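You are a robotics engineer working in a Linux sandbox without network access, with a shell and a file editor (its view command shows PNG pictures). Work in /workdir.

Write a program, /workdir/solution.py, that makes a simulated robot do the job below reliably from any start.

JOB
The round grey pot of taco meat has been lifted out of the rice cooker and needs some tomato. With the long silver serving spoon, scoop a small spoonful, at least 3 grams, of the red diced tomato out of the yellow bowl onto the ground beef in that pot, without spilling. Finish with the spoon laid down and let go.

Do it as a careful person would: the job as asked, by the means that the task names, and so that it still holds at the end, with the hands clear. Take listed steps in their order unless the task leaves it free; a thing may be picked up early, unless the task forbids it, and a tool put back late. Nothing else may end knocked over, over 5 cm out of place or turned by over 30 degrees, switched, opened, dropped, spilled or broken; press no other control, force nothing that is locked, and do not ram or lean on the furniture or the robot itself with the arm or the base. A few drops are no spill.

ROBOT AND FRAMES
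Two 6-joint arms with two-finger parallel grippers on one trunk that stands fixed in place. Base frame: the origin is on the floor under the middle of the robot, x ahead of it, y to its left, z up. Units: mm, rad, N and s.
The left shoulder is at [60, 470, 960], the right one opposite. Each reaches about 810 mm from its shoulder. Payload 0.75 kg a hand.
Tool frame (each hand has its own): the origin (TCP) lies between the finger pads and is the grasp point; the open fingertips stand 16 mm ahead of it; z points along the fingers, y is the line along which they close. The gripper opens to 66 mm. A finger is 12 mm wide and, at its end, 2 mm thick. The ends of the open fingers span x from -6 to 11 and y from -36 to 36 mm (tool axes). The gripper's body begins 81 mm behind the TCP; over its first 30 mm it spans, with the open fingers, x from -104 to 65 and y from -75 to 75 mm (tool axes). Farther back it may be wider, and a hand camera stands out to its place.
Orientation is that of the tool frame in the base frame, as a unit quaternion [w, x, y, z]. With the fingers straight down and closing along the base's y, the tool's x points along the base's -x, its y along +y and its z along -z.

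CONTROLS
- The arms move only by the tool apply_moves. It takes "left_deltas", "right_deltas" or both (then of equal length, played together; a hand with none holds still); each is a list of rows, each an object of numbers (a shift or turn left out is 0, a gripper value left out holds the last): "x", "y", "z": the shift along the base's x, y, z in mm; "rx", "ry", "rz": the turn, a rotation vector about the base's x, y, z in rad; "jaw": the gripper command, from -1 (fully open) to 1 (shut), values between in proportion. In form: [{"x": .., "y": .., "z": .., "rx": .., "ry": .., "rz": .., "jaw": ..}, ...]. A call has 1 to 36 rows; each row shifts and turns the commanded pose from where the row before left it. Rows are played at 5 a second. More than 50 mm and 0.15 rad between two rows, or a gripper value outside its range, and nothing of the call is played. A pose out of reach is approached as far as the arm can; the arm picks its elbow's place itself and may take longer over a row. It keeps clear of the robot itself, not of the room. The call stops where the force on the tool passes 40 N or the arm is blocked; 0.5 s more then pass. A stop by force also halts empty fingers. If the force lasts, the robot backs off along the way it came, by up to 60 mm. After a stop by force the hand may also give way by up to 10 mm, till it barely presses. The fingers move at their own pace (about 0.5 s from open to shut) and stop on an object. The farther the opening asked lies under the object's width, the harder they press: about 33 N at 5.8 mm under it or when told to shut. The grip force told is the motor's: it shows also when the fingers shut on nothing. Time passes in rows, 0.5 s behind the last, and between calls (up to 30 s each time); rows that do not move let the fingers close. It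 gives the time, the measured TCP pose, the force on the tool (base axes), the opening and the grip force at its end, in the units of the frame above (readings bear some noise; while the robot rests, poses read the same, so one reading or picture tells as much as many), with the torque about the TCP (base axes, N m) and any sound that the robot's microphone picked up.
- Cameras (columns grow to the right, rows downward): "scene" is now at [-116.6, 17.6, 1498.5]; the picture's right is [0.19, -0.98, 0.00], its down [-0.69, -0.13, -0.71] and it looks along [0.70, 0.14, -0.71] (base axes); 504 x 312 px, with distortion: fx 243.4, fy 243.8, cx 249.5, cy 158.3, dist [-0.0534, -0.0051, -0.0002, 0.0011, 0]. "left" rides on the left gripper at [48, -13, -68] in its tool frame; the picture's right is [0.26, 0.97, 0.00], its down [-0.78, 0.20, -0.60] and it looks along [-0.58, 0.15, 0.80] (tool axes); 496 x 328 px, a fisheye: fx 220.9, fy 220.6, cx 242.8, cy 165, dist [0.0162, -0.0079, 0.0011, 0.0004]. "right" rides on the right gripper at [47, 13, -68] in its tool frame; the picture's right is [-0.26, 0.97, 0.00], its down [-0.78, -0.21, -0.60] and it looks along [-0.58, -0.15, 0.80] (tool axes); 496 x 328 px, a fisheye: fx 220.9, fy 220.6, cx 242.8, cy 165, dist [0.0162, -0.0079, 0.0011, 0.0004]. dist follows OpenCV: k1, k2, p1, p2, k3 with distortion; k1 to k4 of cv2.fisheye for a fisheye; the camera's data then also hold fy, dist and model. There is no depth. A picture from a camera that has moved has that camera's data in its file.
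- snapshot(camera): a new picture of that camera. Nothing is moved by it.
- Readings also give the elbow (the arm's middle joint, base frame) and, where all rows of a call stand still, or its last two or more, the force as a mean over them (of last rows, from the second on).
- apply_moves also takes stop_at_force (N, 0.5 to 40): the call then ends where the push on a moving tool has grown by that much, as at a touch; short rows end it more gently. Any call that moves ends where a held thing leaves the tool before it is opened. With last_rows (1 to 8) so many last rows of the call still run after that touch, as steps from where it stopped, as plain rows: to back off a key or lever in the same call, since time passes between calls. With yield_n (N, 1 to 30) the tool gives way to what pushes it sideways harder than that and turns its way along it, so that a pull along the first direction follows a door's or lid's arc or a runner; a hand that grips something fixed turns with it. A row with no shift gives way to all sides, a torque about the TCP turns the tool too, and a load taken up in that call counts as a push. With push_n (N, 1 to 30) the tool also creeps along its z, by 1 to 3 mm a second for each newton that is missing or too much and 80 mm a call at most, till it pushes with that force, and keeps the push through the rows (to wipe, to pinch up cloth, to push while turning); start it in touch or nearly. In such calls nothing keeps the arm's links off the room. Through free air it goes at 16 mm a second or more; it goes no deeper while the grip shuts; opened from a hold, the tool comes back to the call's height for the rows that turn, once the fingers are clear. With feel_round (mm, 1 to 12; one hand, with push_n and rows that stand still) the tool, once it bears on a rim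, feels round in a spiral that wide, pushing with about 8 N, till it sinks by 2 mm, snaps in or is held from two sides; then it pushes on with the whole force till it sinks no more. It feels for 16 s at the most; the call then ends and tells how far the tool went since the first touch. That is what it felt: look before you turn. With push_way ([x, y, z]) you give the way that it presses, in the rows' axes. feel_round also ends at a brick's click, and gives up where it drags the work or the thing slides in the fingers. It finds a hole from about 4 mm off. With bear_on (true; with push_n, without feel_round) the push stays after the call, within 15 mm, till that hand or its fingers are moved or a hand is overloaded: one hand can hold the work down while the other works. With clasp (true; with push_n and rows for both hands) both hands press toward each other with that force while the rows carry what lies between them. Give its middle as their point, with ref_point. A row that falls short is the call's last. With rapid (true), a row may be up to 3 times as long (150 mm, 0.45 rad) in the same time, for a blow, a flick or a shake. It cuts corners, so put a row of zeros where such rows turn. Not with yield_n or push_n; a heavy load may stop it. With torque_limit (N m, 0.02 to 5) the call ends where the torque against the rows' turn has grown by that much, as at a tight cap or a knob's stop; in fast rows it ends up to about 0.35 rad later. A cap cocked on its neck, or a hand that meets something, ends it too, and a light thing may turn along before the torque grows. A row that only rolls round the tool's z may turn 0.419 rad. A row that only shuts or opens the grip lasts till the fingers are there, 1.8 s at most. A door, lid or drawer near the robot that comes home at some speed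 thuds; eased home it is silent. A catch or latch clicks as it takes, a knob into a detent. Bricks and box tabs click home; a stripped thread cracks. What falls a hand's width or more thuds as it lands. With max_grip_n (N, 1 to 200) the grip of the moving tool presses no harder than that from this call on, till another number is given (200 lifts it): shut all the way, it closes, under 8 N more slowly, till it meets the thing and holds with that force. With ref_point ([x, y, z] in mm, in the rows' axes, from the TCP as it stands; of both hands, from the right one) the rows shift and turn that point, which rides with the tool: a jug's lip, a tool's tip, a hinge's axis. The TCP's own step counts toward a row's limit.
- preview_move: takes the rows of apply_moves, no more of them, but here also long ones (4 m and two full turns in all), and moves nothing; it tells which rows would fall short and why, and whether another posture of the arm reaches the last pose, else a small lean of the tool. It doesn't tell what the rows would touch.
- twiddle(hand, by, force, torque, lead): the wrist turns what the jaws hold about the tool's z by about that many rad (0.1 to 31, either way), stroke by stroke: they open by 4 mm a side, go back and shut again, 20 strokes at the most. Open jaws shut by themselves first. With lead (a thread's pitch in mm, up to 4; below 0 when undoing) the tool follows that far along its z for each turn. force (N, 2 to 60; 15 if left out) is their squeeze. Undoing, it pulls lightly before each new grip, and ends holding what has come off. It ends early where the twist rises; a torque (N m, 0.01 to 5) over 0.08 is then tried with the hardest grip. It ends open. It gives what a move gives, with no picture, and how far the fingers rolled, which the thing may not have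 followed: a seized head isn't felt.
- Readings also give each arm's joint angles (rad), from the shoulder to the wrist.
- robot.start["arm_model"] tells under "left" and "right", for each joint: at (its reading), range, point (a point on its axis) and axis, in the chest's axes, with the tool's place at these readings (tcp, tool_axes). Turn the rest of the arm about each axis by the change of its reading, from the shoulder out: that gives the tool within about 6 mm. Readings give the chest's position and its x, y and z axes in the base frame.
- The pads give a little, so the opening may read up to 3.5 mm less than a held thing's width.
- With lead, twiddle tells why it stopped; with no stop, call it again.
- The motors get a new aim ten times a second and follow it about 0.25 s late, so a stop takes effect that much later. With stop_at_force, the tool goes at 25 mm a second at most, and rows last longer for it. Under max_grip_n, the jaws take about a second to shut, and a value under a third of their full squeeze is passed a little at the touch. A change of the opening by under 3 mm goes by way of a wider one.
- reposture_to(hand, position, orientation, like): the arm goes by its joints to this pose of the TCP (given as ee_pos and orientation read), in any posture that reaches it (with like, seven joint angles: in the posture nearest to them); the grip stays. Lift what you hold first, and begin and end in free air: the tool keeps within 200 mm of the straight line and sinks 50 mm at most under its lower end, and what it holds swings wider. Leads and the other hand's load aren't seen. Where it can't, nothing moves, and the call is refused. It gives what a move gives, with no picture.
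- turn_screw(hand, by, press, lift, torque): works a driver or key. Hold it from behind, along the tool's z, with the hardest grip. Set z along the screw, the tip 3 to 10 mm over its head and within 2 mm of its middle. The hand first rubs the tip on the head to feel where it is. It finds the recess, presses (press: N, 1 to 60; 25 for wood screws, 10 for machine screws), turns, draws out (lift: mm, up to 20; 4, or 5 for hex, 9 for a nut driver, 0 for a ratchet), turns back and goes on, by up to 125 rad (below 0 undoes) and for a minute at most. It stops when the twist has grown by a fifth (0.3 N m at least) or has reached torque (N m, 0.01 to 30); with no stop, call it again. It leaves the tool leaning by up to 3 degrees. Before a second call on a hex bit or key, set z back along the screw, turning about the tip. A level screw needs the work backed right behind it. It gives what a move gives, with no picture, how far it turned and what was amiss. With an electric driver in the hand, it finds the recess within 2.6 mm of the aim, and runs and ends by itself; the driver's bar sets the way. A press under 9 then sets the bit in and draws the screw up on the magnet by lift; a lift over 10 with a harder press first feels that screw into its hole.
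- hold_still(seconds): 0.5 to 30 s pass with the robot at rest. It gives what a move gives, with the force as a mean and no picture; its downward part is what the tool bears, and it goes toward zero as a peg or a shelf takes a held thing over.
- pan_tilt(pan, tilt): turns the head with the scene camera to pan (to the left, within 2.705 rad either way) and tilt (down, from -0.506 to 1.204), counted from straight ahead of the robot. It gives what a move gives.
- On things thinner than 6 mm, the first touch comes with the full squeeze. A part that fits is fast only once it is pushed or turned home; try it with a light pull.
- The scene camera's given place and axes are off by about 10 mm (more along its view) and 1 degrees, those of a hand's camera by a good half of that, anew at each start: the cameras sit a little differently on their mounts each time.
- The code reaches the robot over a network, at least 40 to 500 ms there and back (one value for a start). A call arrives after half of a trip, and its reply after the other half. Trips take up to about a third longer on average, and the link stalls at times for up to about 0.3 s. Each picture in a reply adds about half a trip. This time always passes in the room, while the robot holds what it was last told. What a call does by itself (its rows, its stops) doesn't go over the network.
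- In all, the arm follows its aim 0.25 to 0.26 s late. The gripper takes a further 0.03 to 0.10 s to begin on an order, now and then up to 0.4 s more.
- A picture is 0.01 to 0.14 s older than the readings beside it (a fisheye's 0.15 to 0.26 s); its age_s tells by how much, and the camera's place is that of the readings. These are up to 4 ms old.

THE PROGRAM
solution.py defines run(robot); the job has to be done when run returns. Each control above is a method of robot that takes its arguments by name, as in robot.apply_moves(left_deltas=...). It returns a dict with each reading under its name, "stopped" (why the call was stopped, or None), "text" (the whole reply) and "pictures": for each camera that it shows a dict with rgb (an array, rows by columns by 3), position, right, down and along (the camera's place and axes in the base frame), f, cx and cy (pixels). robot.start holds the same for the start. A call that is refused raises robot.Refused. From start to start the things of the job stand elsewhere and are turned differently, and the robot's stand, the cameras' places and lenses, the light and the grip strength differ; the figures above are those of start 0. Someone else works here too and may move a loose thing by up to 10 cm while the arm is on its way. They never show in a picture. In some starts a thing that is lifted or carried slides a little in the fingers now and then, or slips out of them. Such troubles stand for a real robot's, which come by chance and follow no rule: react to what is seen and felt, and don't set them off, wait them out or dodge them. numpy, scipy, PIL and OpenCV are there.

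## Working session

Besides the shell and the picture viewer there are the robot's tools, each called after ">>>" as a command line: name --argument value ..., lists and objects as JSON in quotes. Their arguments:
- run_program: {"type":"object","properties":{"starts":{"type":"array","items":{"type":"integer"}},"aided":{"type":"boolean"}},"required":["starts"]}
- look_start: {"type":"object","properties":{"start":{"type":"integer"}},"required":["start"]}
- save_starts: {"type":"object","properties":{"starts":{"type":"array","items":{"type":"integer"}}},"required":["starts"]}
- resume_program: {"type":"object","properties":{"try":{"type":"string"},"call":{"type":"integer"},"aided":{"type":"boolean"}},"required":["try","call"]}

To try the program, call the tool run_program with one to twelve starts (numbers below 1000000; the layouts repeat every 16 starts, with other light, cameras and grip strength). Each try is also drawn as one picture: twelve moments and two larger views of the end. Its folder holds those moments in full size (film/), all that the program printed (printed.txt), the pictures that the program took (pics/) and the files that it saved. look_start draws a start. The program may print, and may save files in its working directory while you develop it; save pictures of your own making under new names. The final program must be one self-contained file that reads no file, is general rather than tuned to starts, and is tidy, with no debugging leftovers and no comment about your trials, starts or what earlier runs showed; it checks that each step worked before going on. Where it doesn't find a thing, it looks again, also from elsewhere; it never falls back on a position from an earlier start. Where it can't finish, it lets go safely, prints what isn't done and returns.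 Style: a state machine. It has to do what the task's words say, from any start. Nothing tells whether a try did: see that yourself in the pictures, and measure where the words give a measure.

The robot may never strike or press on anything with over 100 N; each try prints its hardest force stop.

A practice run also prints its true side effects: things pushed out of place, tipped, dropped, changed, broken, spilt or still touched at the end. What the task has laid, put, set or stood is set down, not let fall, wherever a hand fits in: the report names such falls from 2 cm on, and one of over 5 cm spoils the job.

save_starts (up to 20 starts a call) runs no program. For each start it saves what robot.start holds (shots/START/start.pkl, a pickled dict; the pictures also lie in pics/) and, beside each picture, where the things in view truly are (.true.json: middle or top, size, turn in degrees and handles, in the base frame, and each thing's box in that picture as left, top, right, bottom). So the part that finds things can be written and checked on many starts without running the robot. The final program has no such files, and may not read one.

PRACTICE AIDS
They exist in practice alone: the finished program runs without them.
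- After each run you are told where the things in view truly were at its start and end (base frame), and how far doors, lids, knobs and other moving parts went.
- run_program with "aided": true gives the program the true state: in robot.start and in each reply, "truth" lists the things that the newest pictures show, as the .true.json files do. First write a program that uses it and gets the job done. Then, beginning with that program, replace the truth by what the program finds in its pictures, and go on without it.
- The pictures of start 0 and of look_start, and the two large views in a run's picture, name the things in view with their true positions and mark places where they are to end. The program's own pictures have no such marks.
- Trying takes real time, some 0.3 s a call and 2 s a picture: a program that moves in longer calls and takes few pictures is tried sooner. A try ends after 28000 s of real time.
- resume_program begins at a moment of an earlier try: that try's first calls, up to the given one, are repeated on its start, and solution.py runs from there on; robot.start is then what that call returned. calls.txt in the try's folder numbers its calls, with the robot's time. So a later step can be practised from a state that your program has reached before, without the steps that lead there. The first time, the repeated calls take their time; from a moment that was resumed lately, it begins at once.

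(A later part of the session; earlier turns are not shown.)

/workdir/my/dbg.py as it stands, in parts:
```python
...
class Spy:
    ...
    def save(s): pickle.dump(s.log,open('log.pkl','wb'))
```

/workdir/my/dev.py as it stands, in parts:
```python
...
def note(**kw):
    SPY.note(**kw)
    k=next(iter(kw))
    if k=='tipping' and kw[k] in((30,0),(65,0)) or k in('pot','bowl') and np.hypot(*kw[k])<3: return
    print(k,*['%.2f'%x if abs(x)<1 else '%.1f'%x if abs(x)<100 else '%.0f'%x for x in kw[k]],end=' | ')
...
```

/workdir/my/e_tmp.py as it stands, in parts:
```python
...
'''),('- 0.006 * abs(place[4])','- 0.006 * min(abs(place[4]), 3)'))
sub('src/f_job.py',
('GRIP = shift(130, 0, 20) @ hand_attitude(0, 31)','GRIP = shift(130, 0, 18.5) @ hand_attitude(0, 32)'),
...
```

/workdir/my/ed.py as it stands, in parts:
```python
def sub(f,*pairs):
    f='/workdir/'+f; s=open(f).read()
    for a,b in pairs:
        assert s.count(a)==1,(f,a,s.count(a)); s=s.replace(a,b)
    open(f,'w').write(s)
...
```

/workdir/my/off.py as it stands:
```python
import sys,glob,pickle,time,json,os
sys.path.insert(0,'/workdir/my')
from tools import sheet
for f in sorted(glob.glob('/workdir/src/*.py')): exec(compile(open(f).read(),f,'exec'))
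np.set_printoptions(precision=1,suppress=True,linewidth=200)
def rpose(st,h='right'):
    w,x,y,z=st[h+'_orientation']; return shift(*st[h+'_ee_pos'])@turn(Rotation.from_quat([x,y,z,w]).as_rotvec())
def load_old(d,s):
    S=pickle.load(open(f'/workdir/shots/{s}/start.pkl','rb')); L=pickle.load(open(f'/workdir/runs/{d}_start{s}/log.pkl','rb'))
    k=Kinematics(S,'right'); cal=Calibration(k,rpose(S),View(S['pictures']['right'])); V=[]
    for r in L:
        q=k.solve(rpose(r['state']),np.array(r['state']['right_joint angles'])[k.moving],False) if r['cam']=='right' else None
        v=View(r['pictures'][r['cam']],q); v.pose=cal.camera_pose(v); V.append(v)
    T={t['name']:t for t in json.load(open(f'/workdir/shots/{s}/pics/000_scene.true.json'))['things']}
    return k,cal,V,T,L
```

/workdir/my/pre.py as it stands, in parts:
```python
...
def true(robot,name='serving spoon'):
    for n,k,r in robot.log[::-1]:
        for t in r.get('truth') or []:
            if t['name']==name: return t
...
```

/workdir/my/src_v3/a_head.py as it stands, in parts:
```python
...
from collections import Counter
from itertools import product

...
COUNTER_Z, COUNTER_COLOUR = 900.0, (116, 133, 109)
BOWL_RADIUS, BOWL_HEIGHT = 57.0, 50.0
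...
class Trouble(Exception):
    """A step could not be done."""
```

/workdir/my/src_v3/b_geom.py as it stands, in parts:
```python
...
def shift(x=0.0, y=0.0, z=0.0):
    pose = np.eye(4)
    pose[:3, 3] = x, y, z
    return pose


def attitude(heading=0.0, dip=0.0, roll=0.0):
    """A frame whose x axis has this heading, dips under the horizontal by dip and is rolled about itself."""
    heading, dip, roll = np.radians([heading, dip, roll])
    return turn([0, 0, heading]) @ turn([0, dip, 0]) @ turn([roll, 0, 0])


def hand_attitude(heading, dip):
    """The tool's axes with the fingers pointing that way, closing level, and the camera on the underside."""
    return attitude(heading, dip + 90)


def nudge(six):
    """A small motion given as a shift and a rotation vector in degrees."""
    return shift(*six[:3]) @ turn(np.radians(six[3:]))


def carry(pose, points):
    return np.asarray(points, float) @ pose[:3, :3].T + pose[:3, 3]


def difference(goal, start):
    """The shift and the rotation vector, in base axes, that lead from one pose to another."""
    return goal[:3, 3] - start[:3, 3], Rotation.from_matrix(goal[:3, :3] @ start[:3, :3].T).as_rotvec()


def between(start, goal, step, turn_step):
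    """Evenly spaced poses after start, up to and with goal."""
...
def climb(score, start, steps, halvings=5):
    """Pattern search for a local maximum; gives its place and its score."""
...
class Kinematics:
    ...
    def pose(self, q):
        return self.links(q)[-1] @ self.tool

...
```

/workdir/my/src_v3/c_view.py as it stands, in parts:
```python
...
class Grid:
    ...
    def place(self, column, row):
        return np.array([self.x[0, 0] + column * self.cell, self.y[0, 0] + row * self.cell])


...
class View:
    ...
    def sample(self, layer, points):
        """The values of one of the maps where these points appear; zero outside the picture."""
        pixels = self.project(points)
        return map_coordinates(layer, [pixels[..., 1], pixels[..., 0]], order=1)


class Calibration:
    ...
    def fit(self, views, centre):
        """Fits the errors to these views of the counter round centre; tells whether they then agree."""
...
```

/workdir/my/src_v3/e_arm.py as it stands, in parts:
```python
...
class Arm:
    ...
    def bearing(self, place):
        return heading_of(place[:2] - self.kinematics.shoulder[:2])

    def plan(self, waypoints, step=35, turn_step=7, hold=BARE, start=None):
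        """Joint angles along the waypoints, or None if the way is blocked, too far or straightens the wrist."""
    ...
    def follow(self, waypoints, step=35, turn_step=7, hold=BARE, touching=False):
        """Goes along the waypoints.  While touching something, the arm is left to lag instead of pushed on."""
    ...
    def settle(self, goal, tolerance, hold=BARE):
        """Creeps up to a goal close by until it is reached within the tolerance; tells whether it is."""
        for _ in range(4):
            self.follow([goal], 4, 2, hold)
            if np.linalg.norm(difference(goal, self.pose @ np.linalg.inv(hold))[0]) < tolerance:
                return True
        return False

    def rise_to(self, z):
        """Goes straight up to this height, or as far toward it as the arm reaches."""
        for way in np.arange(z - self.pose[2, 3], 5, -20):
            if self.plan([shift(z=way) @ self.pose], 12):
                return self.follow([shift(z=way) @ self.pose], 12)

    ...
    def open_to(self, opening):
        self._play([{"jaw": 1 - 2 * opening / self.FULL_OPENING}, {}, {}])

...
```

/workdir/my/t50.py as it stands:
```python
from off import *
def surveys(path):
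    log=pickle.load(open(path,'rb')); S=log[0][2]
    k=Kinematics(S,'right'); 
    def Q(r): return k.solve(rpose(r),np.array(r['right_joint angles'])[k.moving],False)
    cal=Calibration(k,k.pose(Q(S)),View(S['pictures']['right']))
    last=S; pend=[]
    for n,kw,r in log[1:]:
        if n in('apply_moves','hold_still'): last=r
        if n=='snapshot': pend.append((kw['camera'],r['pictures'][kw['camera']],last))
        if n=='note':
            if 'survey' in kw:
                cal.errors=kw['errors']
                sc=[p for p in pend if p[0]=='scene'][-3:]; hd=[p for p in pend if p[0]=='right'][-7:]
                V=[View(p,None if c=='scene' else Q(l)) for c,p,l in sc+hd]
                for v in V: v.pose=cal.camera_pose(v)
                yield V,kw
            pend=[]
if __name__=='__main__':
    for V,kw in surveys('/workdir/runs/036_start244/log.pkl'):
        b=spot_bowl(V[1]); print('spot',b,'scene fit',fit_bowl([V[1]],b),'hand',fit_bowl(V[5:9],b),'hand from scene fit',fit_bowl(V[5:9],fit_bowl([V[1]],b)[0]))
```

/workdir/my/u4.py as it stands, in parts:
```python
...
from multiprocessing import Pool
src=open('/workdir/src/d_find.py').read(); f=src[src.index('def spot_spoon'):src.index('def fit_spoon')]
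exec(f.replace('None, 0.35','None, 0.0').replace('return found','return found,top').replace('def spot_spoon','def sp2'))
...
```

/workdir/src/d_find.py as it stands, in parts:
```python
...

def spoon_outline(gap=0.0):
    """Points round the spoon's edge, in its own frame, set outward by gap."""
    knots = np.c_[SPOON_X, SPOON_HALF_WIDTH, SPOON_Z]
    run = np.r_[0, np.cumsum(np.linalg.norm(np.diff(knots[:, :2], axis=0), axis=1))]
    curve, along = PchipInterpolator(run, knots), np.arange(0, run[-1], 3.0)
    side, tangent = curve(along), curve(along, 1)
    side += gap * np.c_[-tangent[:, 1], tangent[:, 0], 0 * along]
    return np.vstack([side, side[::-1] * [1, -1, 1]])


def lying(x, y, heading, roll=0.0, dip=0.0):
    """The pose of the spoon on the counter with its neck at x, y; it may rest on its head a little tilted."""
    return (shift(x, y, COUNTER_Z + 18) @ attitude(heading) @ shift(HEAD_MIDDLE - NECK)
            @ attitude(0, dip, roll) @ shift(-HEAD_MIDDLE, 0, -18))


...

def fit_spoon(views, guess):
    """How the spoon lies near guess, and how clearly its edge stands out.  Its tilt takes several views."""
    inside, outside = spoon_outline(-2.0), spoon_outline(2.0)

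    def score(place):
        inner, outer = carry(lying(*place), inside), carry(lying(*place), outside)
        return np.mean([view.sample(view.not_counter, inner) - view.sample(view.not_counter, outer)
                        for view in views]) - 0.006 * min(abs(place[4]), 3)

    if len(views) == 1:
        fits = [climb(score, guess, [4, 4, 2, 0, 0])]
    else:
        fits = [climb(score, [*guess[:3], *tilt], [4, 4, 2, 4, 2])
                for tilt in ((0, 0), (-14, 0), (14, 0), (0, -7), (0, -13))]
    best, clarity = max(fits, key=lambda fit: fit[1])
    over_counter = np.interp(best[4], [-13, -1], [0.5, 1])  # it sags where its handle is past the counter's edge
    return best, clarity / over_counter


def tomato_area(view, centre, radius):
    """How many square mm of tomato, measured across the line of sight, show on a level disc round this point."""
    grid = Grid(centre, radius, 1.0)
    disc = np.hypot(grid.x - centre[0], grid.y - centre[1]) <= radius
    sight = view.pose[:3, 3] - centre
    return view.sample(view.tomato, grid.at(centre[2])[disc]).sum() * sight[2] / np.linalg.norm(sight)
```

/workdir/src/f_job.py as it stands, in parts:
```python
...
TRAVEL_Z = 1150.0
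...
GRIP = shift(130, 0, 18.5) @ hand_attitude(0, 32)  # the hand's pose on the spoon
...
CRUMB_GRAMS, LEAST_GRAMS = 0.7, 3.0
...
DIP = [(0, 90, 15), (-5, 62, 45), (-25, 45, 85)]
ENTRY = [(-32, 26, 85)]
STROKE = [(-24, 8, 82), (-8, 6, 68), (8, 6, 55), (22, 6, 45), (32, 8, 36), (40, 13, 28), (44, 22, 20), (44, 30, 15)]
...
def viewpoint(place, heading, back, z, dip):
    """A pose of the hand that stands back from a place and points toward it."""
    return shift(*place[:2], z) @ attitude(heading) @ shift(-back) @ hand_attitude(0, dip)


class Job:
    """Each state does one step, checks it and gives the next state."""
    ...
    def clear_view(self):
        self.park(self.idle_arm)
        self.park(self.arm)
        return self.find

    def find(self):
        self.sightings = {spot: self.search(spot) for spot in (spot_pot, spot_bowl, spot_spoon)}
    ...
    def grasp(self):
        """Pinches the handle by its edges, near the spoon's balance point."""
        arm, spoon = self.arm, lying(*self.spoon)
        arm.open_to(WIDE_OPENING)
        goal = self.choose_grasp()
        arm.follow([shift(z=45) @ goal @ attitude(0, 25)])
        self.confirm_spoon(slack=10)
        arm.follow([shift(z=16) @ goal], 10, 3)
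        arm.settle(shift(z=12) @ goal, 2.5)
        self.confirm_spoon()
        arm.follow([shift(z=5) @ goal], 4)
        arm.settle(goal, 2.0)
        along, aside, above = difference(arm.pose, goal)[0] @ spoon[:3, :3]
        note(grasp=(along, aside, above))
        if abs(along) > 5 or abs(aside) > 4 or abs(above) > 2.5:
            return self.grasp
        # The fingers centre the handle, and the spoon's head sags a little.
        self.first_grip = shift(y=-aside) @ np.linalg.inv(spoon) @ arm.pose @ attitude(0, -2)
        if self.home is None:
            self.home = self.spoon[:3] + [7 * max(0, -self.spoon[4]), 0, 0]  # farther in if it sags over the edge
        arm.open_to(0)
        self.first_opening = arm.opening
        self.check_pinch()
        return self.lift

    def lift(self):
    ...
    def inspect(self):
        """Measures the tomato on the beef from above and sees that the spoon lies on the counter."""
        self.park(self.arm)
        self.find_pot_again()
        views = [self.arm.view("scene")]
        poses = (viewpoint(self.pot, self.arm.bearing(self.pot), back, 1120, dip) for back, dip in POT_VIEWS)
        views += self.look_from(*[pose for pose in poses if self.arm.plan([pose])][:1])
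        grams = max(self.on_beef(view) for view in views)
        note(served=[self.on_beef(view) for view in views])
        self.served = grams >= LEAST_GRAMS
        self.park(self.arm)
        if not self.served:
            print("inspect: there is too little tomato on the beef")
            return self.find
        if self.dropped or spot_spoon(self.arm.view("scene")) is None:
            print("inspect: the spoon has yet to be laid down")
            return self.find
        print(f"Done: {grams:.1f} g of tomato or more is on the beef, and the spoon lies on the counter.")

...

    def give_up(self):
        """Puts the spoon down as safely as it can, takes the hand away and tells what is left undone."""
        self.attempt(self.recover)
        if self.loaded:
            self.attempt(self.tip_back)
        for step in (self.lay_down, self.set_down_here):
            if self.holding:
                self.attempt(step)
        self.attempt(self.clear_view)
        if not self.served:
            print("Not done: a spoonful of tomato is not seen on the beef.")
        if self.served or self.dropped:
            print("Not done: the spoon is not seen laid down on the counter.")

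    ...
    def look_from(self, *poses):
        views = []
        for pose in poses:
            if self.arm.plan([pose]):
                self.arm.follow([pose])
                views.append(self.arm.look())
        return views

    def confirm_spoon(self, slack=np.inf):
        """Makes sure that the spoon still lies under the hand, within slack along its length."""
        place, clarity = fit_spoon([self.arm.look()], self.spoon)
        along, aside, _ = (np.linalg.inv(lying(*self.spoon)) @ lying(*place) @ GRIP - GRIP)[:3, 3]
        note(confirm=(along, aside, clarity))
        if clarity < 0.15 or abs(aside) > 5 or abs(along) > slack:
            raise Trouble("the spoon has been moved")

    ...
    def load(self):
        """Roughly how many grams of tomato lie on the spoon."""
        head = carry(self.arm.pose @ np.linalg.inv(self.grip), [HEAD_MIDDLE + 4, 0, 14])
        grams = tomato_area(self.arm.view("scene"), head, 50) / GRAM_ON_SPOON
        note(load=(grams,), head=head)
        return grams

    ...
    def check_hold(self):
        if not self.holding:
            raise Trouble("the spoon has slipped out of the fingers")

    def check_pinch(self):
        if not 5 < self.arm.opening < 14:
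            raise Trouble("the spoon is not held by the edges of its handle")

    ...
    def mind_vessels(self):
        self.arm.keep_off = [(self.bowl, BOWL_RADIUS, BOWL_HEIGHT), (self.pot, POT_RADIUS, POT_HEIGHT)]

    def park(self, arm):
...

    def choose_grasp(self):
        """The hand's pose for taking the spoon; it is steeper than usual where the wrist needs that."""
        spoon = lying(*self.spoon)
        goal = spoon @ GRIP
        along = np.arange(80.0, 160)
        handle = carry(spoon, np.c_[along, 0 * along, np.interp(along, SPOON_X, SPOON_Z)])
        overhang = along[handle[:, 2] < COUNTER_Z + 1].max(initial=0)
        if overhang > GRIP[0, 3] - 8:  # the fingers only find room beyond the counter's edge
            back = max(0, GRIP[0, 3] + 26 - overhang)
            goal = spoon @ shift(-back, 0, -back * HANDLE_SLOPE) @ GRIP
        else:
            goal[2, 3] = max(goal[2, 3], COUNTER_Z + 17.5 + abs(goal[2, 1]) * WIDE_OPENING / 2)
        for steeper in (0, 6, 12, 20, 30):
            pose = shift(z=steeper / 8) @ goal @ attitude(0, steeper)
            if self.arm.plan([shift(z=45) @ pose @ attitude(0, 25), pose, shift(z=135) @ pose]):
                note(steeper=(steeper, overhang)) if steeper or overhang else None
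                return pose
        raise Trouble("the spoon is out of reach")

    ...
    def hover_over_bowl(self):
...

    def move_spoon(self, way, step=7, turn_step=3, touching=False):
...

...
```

View /workdir/my/v_a.png

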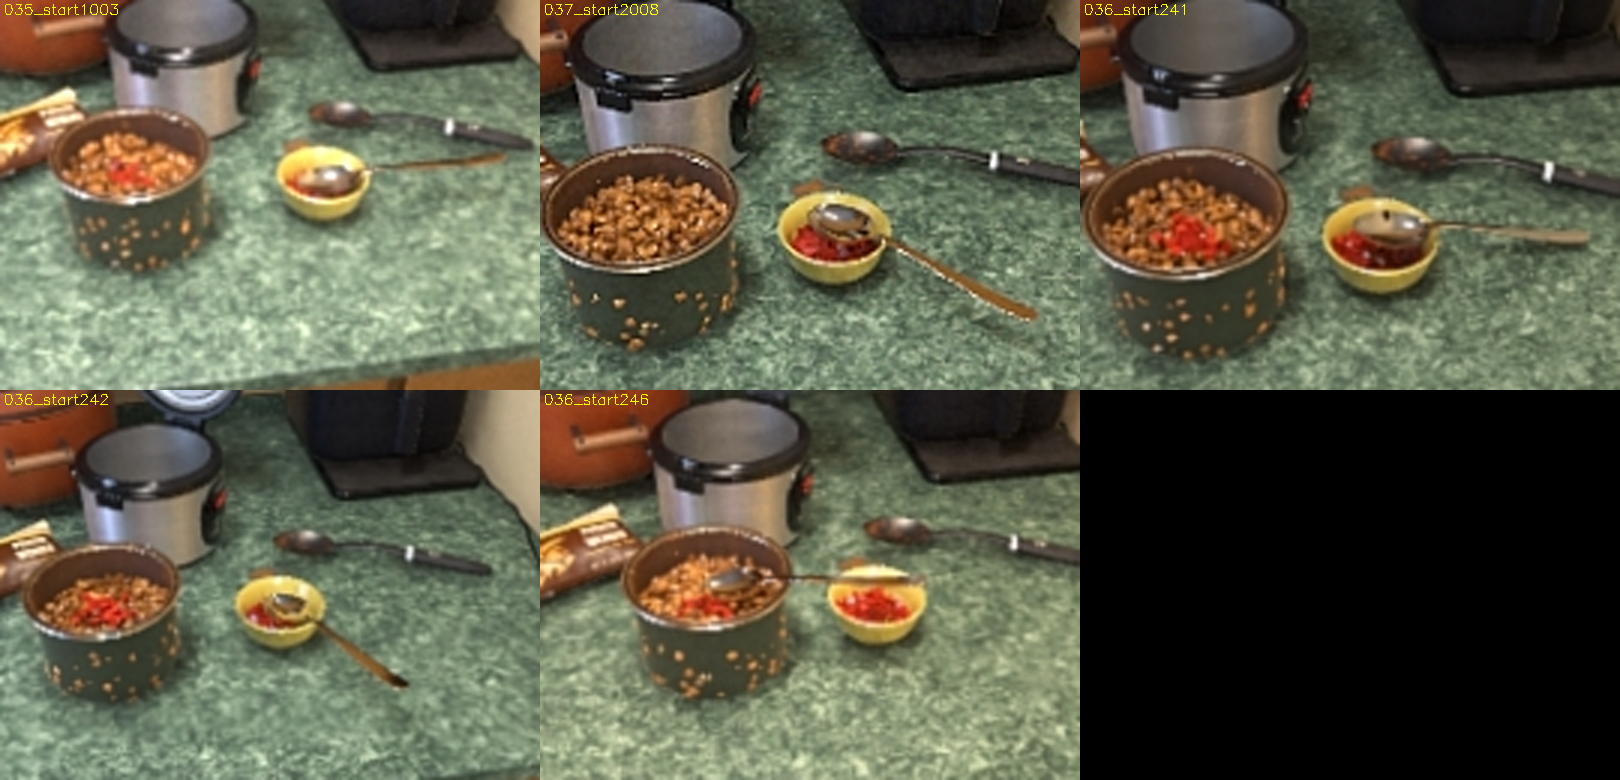

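View /workdir/my/v.png

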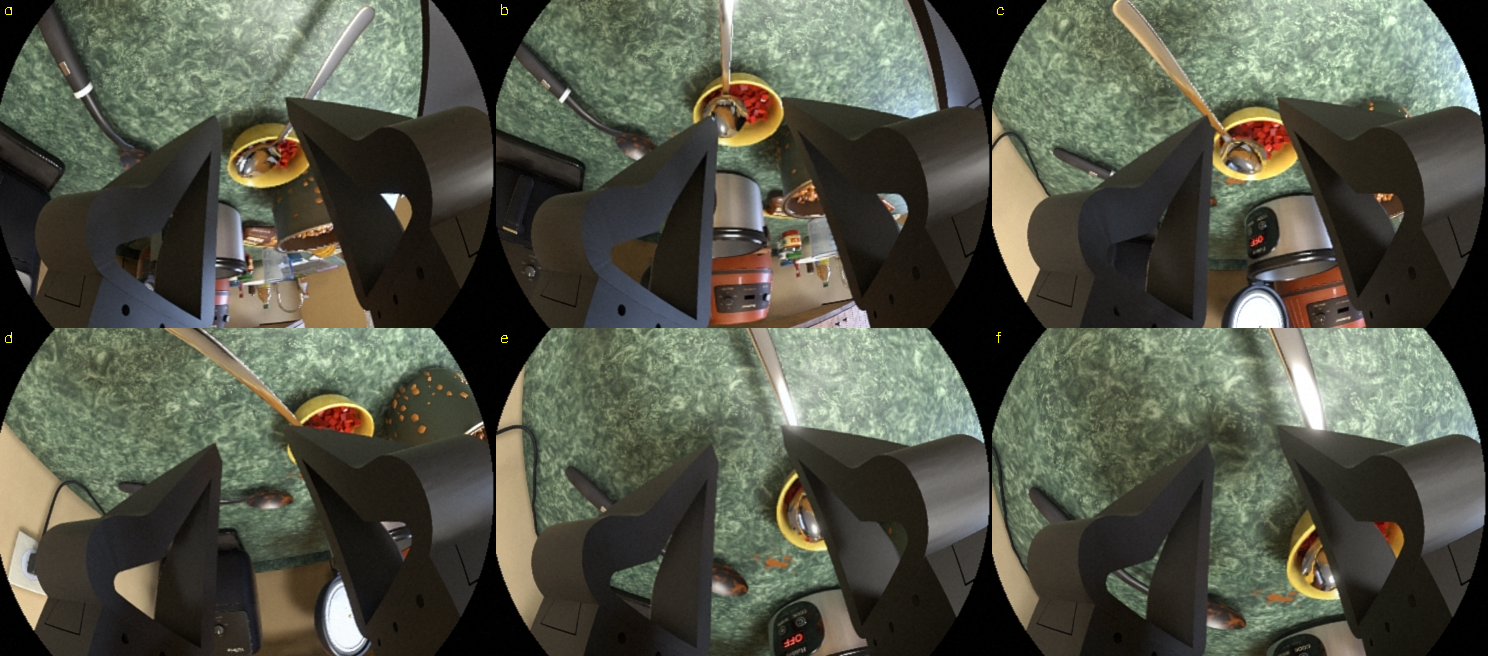

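```bash
cd /workdir/my && cat > k10.py <<'EOF'
from off import *
class R: pass
for s in (0,1,2,4,6):
    r=R(); r.start=pickle.load(open(f'/workdir/shots/{s}/start.pkl','rb'))
    T={t['name']:np.array(t['centre'][:2],float) for t in json.load(open(f'/workdir/shots/{s}/pics/000_scene.true.json'))['things'] if 'centre' in t}
    j=Job(r); j.bowl=T['tomato bowl']; j.pot=T['inner pot']; j.mind_vessels(); a=j.arm
    a.q=a.plan([shift(300,-400,TRAVEL_Z)@hand_attitude(0,90)])[-1]
    b=a.bearing(j.bowl); print(s,j.bowl,round(b))
    for z,dip,back in((1110,80,150),(1110,70,170),(1130,70,170)):
        print('  ',z,dip,back,[(t,None if not p else round(min(q[2] for q in p),2)) for t in (-50,-20,15,50,70) for p in [a.plan([viewpoint(j.bowl,b+t,back,z,dip)])]])
    a.q=a.plan([viewpoint(j.bowl,b+15,170,1110,70)])[-1]
    for c,rad,h,hs in((j.bowl,57,50,(0,20,40,60,80,100,120)),(j.pot,94,123,(30,45,60,75,90))):
        out=[]
        for hd in hs:
            sr=185 if rad==57 else 150
            sp=shift(*c,900+h)@attitude(hd)@shift(-rad)@attitude(0,8)@shift(-sr,0,-18)
            ok=[st for st in (0,6,12,20,30,45) for pose in [sp@GRIP@attitude(0,st)] if a.plan([shift(z=45)@pose@attitude(0,25),pose,shift(z=135)@pose])]
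            out.append((hd,ok))
        print('  grasp',out)
EOF
python k10.py | sed 's/np.float64//g'
```

```text
0 [ 620. -180.] 27
   1110 80 150 [(-50, None), (-20, (0.81)), (15, (0.87)), (50, None), (70, None)]
   1110 70 170 [(-50, None), (-20, (1.17)), (15, (1.22)), (50, None), (70, None)]
   1130 70 170 [(-50, None), (-20, (1.08)), (15, (1.13)), (50, None), (70, None)]
  grasp [(0, [0, 6, 12, 20]), (20, [0, 6, 12, 20, 30]), (40, [0, 6, 12, 20, 30]), (60, [0, 6, 12, 20]), (80, [0, 6]), (100, []), (120, [])]
  grasp [(30, []), (45, []), (60, []), (75, []), (90, [])]
1 [ 520. -180.] 32
   1110 80 150 [(-50, (0.92)), (-20, (1.33)), (15, (1.36)), (50, (0.92)), (70, None)]
   1110 70 170 [(-50, (1.08)), (-20, (1.55)), (15, (1.59)), (50, (1.08)), (70, None)]
   1130 70 170 [(-50, (0.98)), (-20, (1.47)), (15, (1.51)), (50, (0.98)), (70, None)]
  grasp [(0, [0, 6, 12, 20, 30, 45]), (20, [0, 6, 12, 20, 30, 45]), (40, [6, 12, 20, 30, 45]), (60, [0, 6, 12, 20, 30, 45]), (80, [0, 6, 12, 20, 30, 45]), (100, [0, 6, 12, 20]), (120, [])]
  grasp [(30, [0, 6, 12]), (45, [0, 6, 12]), (60, [0, 6, 12]), (75, [0, 6]), (90, [])]
2 [ 570. -180.] 30
   1110 80 150 [(-50, None), (-20, (1.11)), (15, (1.15)), (50, None), (70, None)]
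   1110 70 170 [(-50, (0.79)), (-20, (1.38)), (15, (1.43)), (50, (0.79)), (70, None)]
   1130 70 170 [(-50, (0.64)), (-20, (1.3)), (15, (1.34)), (50, (0.64)), (70, None)]
  grasp [(0, [0, 6, 12, 20, 30]), (20, [0, 6, 12, 20, 30, 45]), (40, [0, 6, 12, 20, 30, 45]), (60, [0, 6, 12, 20, 30]), (80, [0, 6, 12, 20, 30]), (100, []), (120, [])]
  grasp [(30, []), (45, [0]), (60, [0]), (75, []), (90, [])]
4 [ 620. -230.] 23
   1110 80 150 [(-50, None), (-20, (0.98)), (15, (1.02)), (50, None), (70, None)]
   1110 70 170 [(-50, None), (-20, (1.28)), (15, (1.33)), (50, None), (70, None)]
   1130 70 170 [(-50, None), (-20, (1.19)), (15, (1.24)), (50, None), (70, None)]
  grasp [(0, [0, 6, 12, 20, 30]), (20, [6, 12, 20, 30]), (40, [0, 6, 12, 20, 30]), (60, [0, 6, 12, 20, 30]), (80, [0, 6]), (100, []), (120, [])]
  grasp [(30, []), (45, []), (60, []), (75, []), (90, [])]
6 [ 570. -230.] 25
   1110 80 150 [(-50, (0.76)), (-20, (1.24)), (15, (1.27)), (50, (0.76)), (70, None)]
   1110 70 170 [(-50, (0.96)), (-20, (1.48)), (15, (1.52)), (50, (0.96)), (70, None)]
   1130 70 170 [(-50, (0.84)), (-20, (1.4)), (15, (1.44)), (50, (0.84)), (70, None)]
  grasp [(0, [0, 6, 12, 20, 30, 45]), (20, [6, 12, 20, 30, 45]), (40, [0, 6, 12, 20, 30, 45]), (60, [0, 6, 12, 20, 30, 45]), (80, [0, 6, 12, 20, 30]), (100, []), (120, [])]
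  grasp [(30, [0, 6, 12]), (45, [0, 6, 12]), (60, [0, 6]), (75, [0]), (90, [])]
```

```bash
cd /workdir/my && python - <<'EOF'
from ed import *
sub('src/a_head.py',('from itertools import product','from functools import cache\nfrom itertools import product'))
sub('src/d_find.py',
('def spoon_outline(gap=0.0):','@cache\ndef spoon_outline(gap=0.0):'),
('''def fit_spoon(views, guess):
    """How the spoon lies near guess, and how clearly its edge stands out.  Its tilt takes several views."""
    inside, outside = spoon_outline(-2.0), spoon_outline(2.0)

    def score(place):
        inner, outer = carry(lying(*place), inside), carry(lying(*place), outside)
        return np.mean([view.sample(view.not_counter, inner) - view.sample(view.not_counter, outer)
                        for view in views]) - 0.006 * min(abs(place[4]), 3)
''','''def spoon_contrast(views, pose):
    """How clearly the edge of a spoon with this pose stands out against the counter."""
    inner, outer = carry(pose, spoon_outline(-2.0)), carry(pose, spoon_outline(2.0))
    return np.mean([view.sample(view.not_counter, inner) - view.sample(view.not_counter, outer) for view in views])


def fit_spoon(views, guess):
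    """How the spoon lies near guess, and how clearly its edge stands out.  Its tilt takes several views."""
    def score(place):
        return spoon_contrast(views, lying(*place)) - 0.006 * min(abs(place[4]), 3)
'''),
('''def tomato_area(''','''def spot_spoon_in_bowl(views, bowl):
    """The pose of a spoon whose handle stands out over the bowl's rim, or None."""
    rim = shift(*bowl, COUNTER_Z + BOWL_HEIGHT)
    rests = np.array([rim @ attitude(side) @ shift(-BOWL_RADIUS) for side in range(-60, 150, 5)])
    slants = np.array([attitude(*slant) for slant in product(range(-45, 46, 3), range(-21, 22, 3))])
    handles = (rests[:, None] @ slants).reshape(-1, 4, 4)
    lines = [[(-back, aside, 0, 1) for back in range(15, 140, 10)] for aside in (0, -14, 14)]
    points = np.einsum("nij,lkj->lnki", handles[:, :3], lines)
    ridges = 0.0
    for view in views:
        middle, left, right = view.sample(view.not_counter, points)
        ridges += np.clip(middle - np.maximum(left, right), 0, 1).mean(axis=1)

    def pose(six):
        return handles[ridges.argmax()] @ shift(-70) @ attitude(0, 8) @ nudge(six) @ shift(-110, 0, -11)

    fits = [climb(lambda six: spoon_contrast(views, pose(six)), [along, 0, 0, 0, 0, 0], [8, 3, 3, 8, 2, 2])
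            for along in (-25, 0, 25)]
    best, clarity = max(fits, key=lambda fit: fit[1])
    note(propped=(clarity, ridges.max() / len(views), *carry(pose(best), [134, 0, 10]), *Rotation.from_matrix(pose(best)[:3, :3]).as_euler("ZYX", True)))
    return pose(best) if clarity > 0.15 else None


def tomato_area('''))
sub('src/f_job.py',
('''        self.park(self.arm)
        return self.find

    def find(self):''','''        self.park(self.arm)
        return self.retrieve if self.dropped else self.find

    def find(self):'''),
('''        goal = self.choose_grasp()
''','''        goal = self.choose_grasp(spoon)
'''),
('''        self.confirm_spoon()
        arm.follow([shift(z=5) @ goal], 4)
        arm.settle(goal, 2.0)
        along, aside, above = difference(arm.pose, goal)[0] @ spoon[:3, :3]
        note(grasp=(along, aside, above))
        if abs(along) > 5 or abs(aside) > 4 or abs(above) > 2.5:
            return self.grasp
        # The fingers centre the handle, and the spoon's head sags a little.
        self.first_grip = shift(y=-aside) @ np.linalg.inv(spoon) @ arm.pose @ attitude(0, -2)
        if self.home is None:
            self.home = self.spoon[:3] + [7 * max(0, -self.spoon[4]), 0, 0]  # farther in if it sags over the edge
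        arm.open_to(0)
        self.first_opening = arm.opening
        self.check_pinch()
        return self.lift
''','''        self.confirm_spoon()
        if self.home is None:
            self.home = self.spoon[:3] + [7 * max(0, -self.spoon[4]), 0, 0]  # farther in if it sags over the edge
        return self.lift if self.pinch(spoon, goal) else self.grasp
'''),
('''            print("inspect: there is too little tomato on the beef")
            return self.find
''','''            print("inspect: there is too little tomato on the beef")
            return self.clear_view
'''),
('''            print("inspect: the spoon has yet to be laid down")
            return self.find
''','''            print("inspect: the spoon has yet to be laid down")
            return self.clear_view
'''),
('''    def give_up(self):''','''    def retrieve(self):
        """Looks whether the spoon has fallen into the bowl, and if so lifts it out."""
        arm, bearing = self.arm, self.arm.bearing(self.bowl)
        views = [arm.view("scene")]
        views += self.look_from(*(viewpoint(self.bowl, bearing + side, 170, 1110, 72) for side in (35, -25, 5)))
        if (spoon := spot_spoon_in_bowl(views, self.bowl)) is None:
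            self.park(arm)
            return self.find
        goal = self.choose_grasp(spoon)
        arm.follow([shift(z=45) @ goal @ attitude(0, 25)])
        arm.follow([shift(z=16) @ goal], 10, 3)
        if not self.pinch(spoon, goal):
            raise Trouble("the fingers did not get round the handle")
        arm.rise_to(goal[2, 3] + 125)
        self.check_pinch()
        self.loaded = self.load() > CRUMB_GRAMS
        return self.tip_back if self.loaded else self.lay_down

    def give_up(self):'''),
('''    def choose_grasp(self):
        """The hand's pose for taking the spoon; it is steeper than usual where the wrist needs that."""
        spoon = lying(*self.spoon)
''','''    def pinch(self, spoon, goal):
        """Shuts the fingers on the handle, provided that they get to the goal; tells whether they did."""
        arm = self.arm
        arm.follow([shift(z=5) @ goal], 4)
        arm.settle(goal, 2.0)
        along, aside, above = difference(arm.pose, goal)[0] @ spoon[:3, :3]
        note(grasp=(along, aside, above))
        if abs(along) > 5 or abs(aside) > 4 or abs(above) > 2.5:
            return False
        # The fingers centre the handle, and the spoon's head sags a little.
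        self.first_grip = shift(y=-aside) @ np.linalg.inv(spoon) @ arm.pose @ attitude(0, -2)
        arm.open_to(0)
        self.first_opening = arm.opening
        self.check_pinch()
        return True

    def choose_grasp(self, spoon):
        """The hand's pose for taking the spoon; it is steeper than usual where the wrist needs that."""
'''),
)
EOF
cat > t53.py <<'EOF'
from t50 import *
import off
def nt(**kw): print(np.round(kw['propped'],2).tolist())
off.note=nt
for d,b in(('036_start241',None),('036_start244',None),('036_start240',None)):
    for i,(V,kw) in enumerate(surveys(f'/workdir/runs/{d}/log.pkl')):
        if i==0: b=kw['b']; print(d,b)
        if i>4: break
        t=time.time(); spot_spoon_in_bowl([V[2]]+V[4:7],b)
print(time.time()-t)
EOF
python t53.py; python --version
```

```text
036_start241 [ 519.  -174.5]
[0.21, 0.36, 365.43, -138.41, 911.88, 0.46, 1.34, -3.08]
[0.32, 0.58, 524.7, -276.61, 936.95, 91.31, -11.45, -16.04]
[0.34, 0.63, 526.17, -277.56, 939.44, 90.5, -8.99, -21.93]
[0.46, 0.83, 526.36, -277.73, 936.5, 89.21, -6.99, -23.28]
[0.46, 0.82, 527.68, -278.11, 936.72, 89.6, -7.12, -21.16]
036_start244 [ 619.5 -235.5]
[0.15, 0.31, 526.16, -200.88, 931.59, -2.25, -8.49, -4.1]
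[0.14, 0.25, 537.79, -184.3, 933.69, -10.8, -6.36, -9.52]
036_start240 [ 621.5 -186.5]
[0.18, 0.29, 485.39, -146.11, 924.37, 0.65, -5.32, -0.89]
[0.09, 0.12, 525.65, -128.13, 935.08, -25.45, -9.2, 47.86]
1.4807641506195068
Python 3.13.15
```

```bash
cd /workdir && sed -i 's/return pose(best) if clarity > 0.15 else None/return pose(best) if clarity > 0.24 else None/' src/d_find.py && cat > my/inj5.py <<'EOF'


def run(robot):
    global SPY
    SPY=Spy(robot); job=Job(SPY)
    T={t['name']:t['centre'] for t in robot.start['truth']}
    seed=int(robot.start['pictures']['scene']['rgb'].sum())
    rng=np.random.default_rng(seed)
    cases=[['swing','dip'],['half','stroke'],['hover','early']][int(T['inner pot'][1]+200.5)%3]
    def drop(self):
        self.arm.open_to(20); self.arm.rise_to(self.arm.pose[2,3]+30); self.arm.open_to(0); self.visits.clear()
        r=SPY.snapshot(camera='scene')
        self.check_hold()
    ab=Job.approach_bowl
    def approach_bowl(self):
        if not cases: return ab(self)
        c=cases.pop(0); print('\nDROP',c)
        if c=='early': self.arm.follow([between(self.arm.pose,shift(z=135)@lying(*self.spoon)@GRIP,1e9,1e9)[0]]); self.arm.follow([shift(20,-25)@self.arm.pose])
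        if c=='half':
            p=self.arm.pose; self.hover_over_bowl(); b=between(self.arm.pose,p,10,3); self.arm.follow([b[len(b)//2]])
        if c in('hover','dip','stroke'): self.hover_over_bowl()
        if c=='dip': self.move_spoon(DIP[:2])
        if c=='stroke': self.move_spoon(DIP+ENTRY); self.move_spoon(STROKE[:6],4,2,True)
        drop(self)
    Job.approach_bowl=approach_bowl
    rt=Job.retrieve
    def retrieve(self):
        r=SPY.snapshot(camera='scene')
        print('TRUE',[(np.round(t['centre']).tolist(),t.get('turn',t.get('yaw'))) for t in r['truth'] if t['name'] in('serving spoon','tomato bowl')],self.bowl,end=' | ')
        return rt(self)
    Job.retrieve=retrieve
    Job.MOST_VISITS=4
    try: job.run()
    finally: SPY.save()
EOF
./mk.sh my/inj5.py
```

```text
1127 solution.py
```

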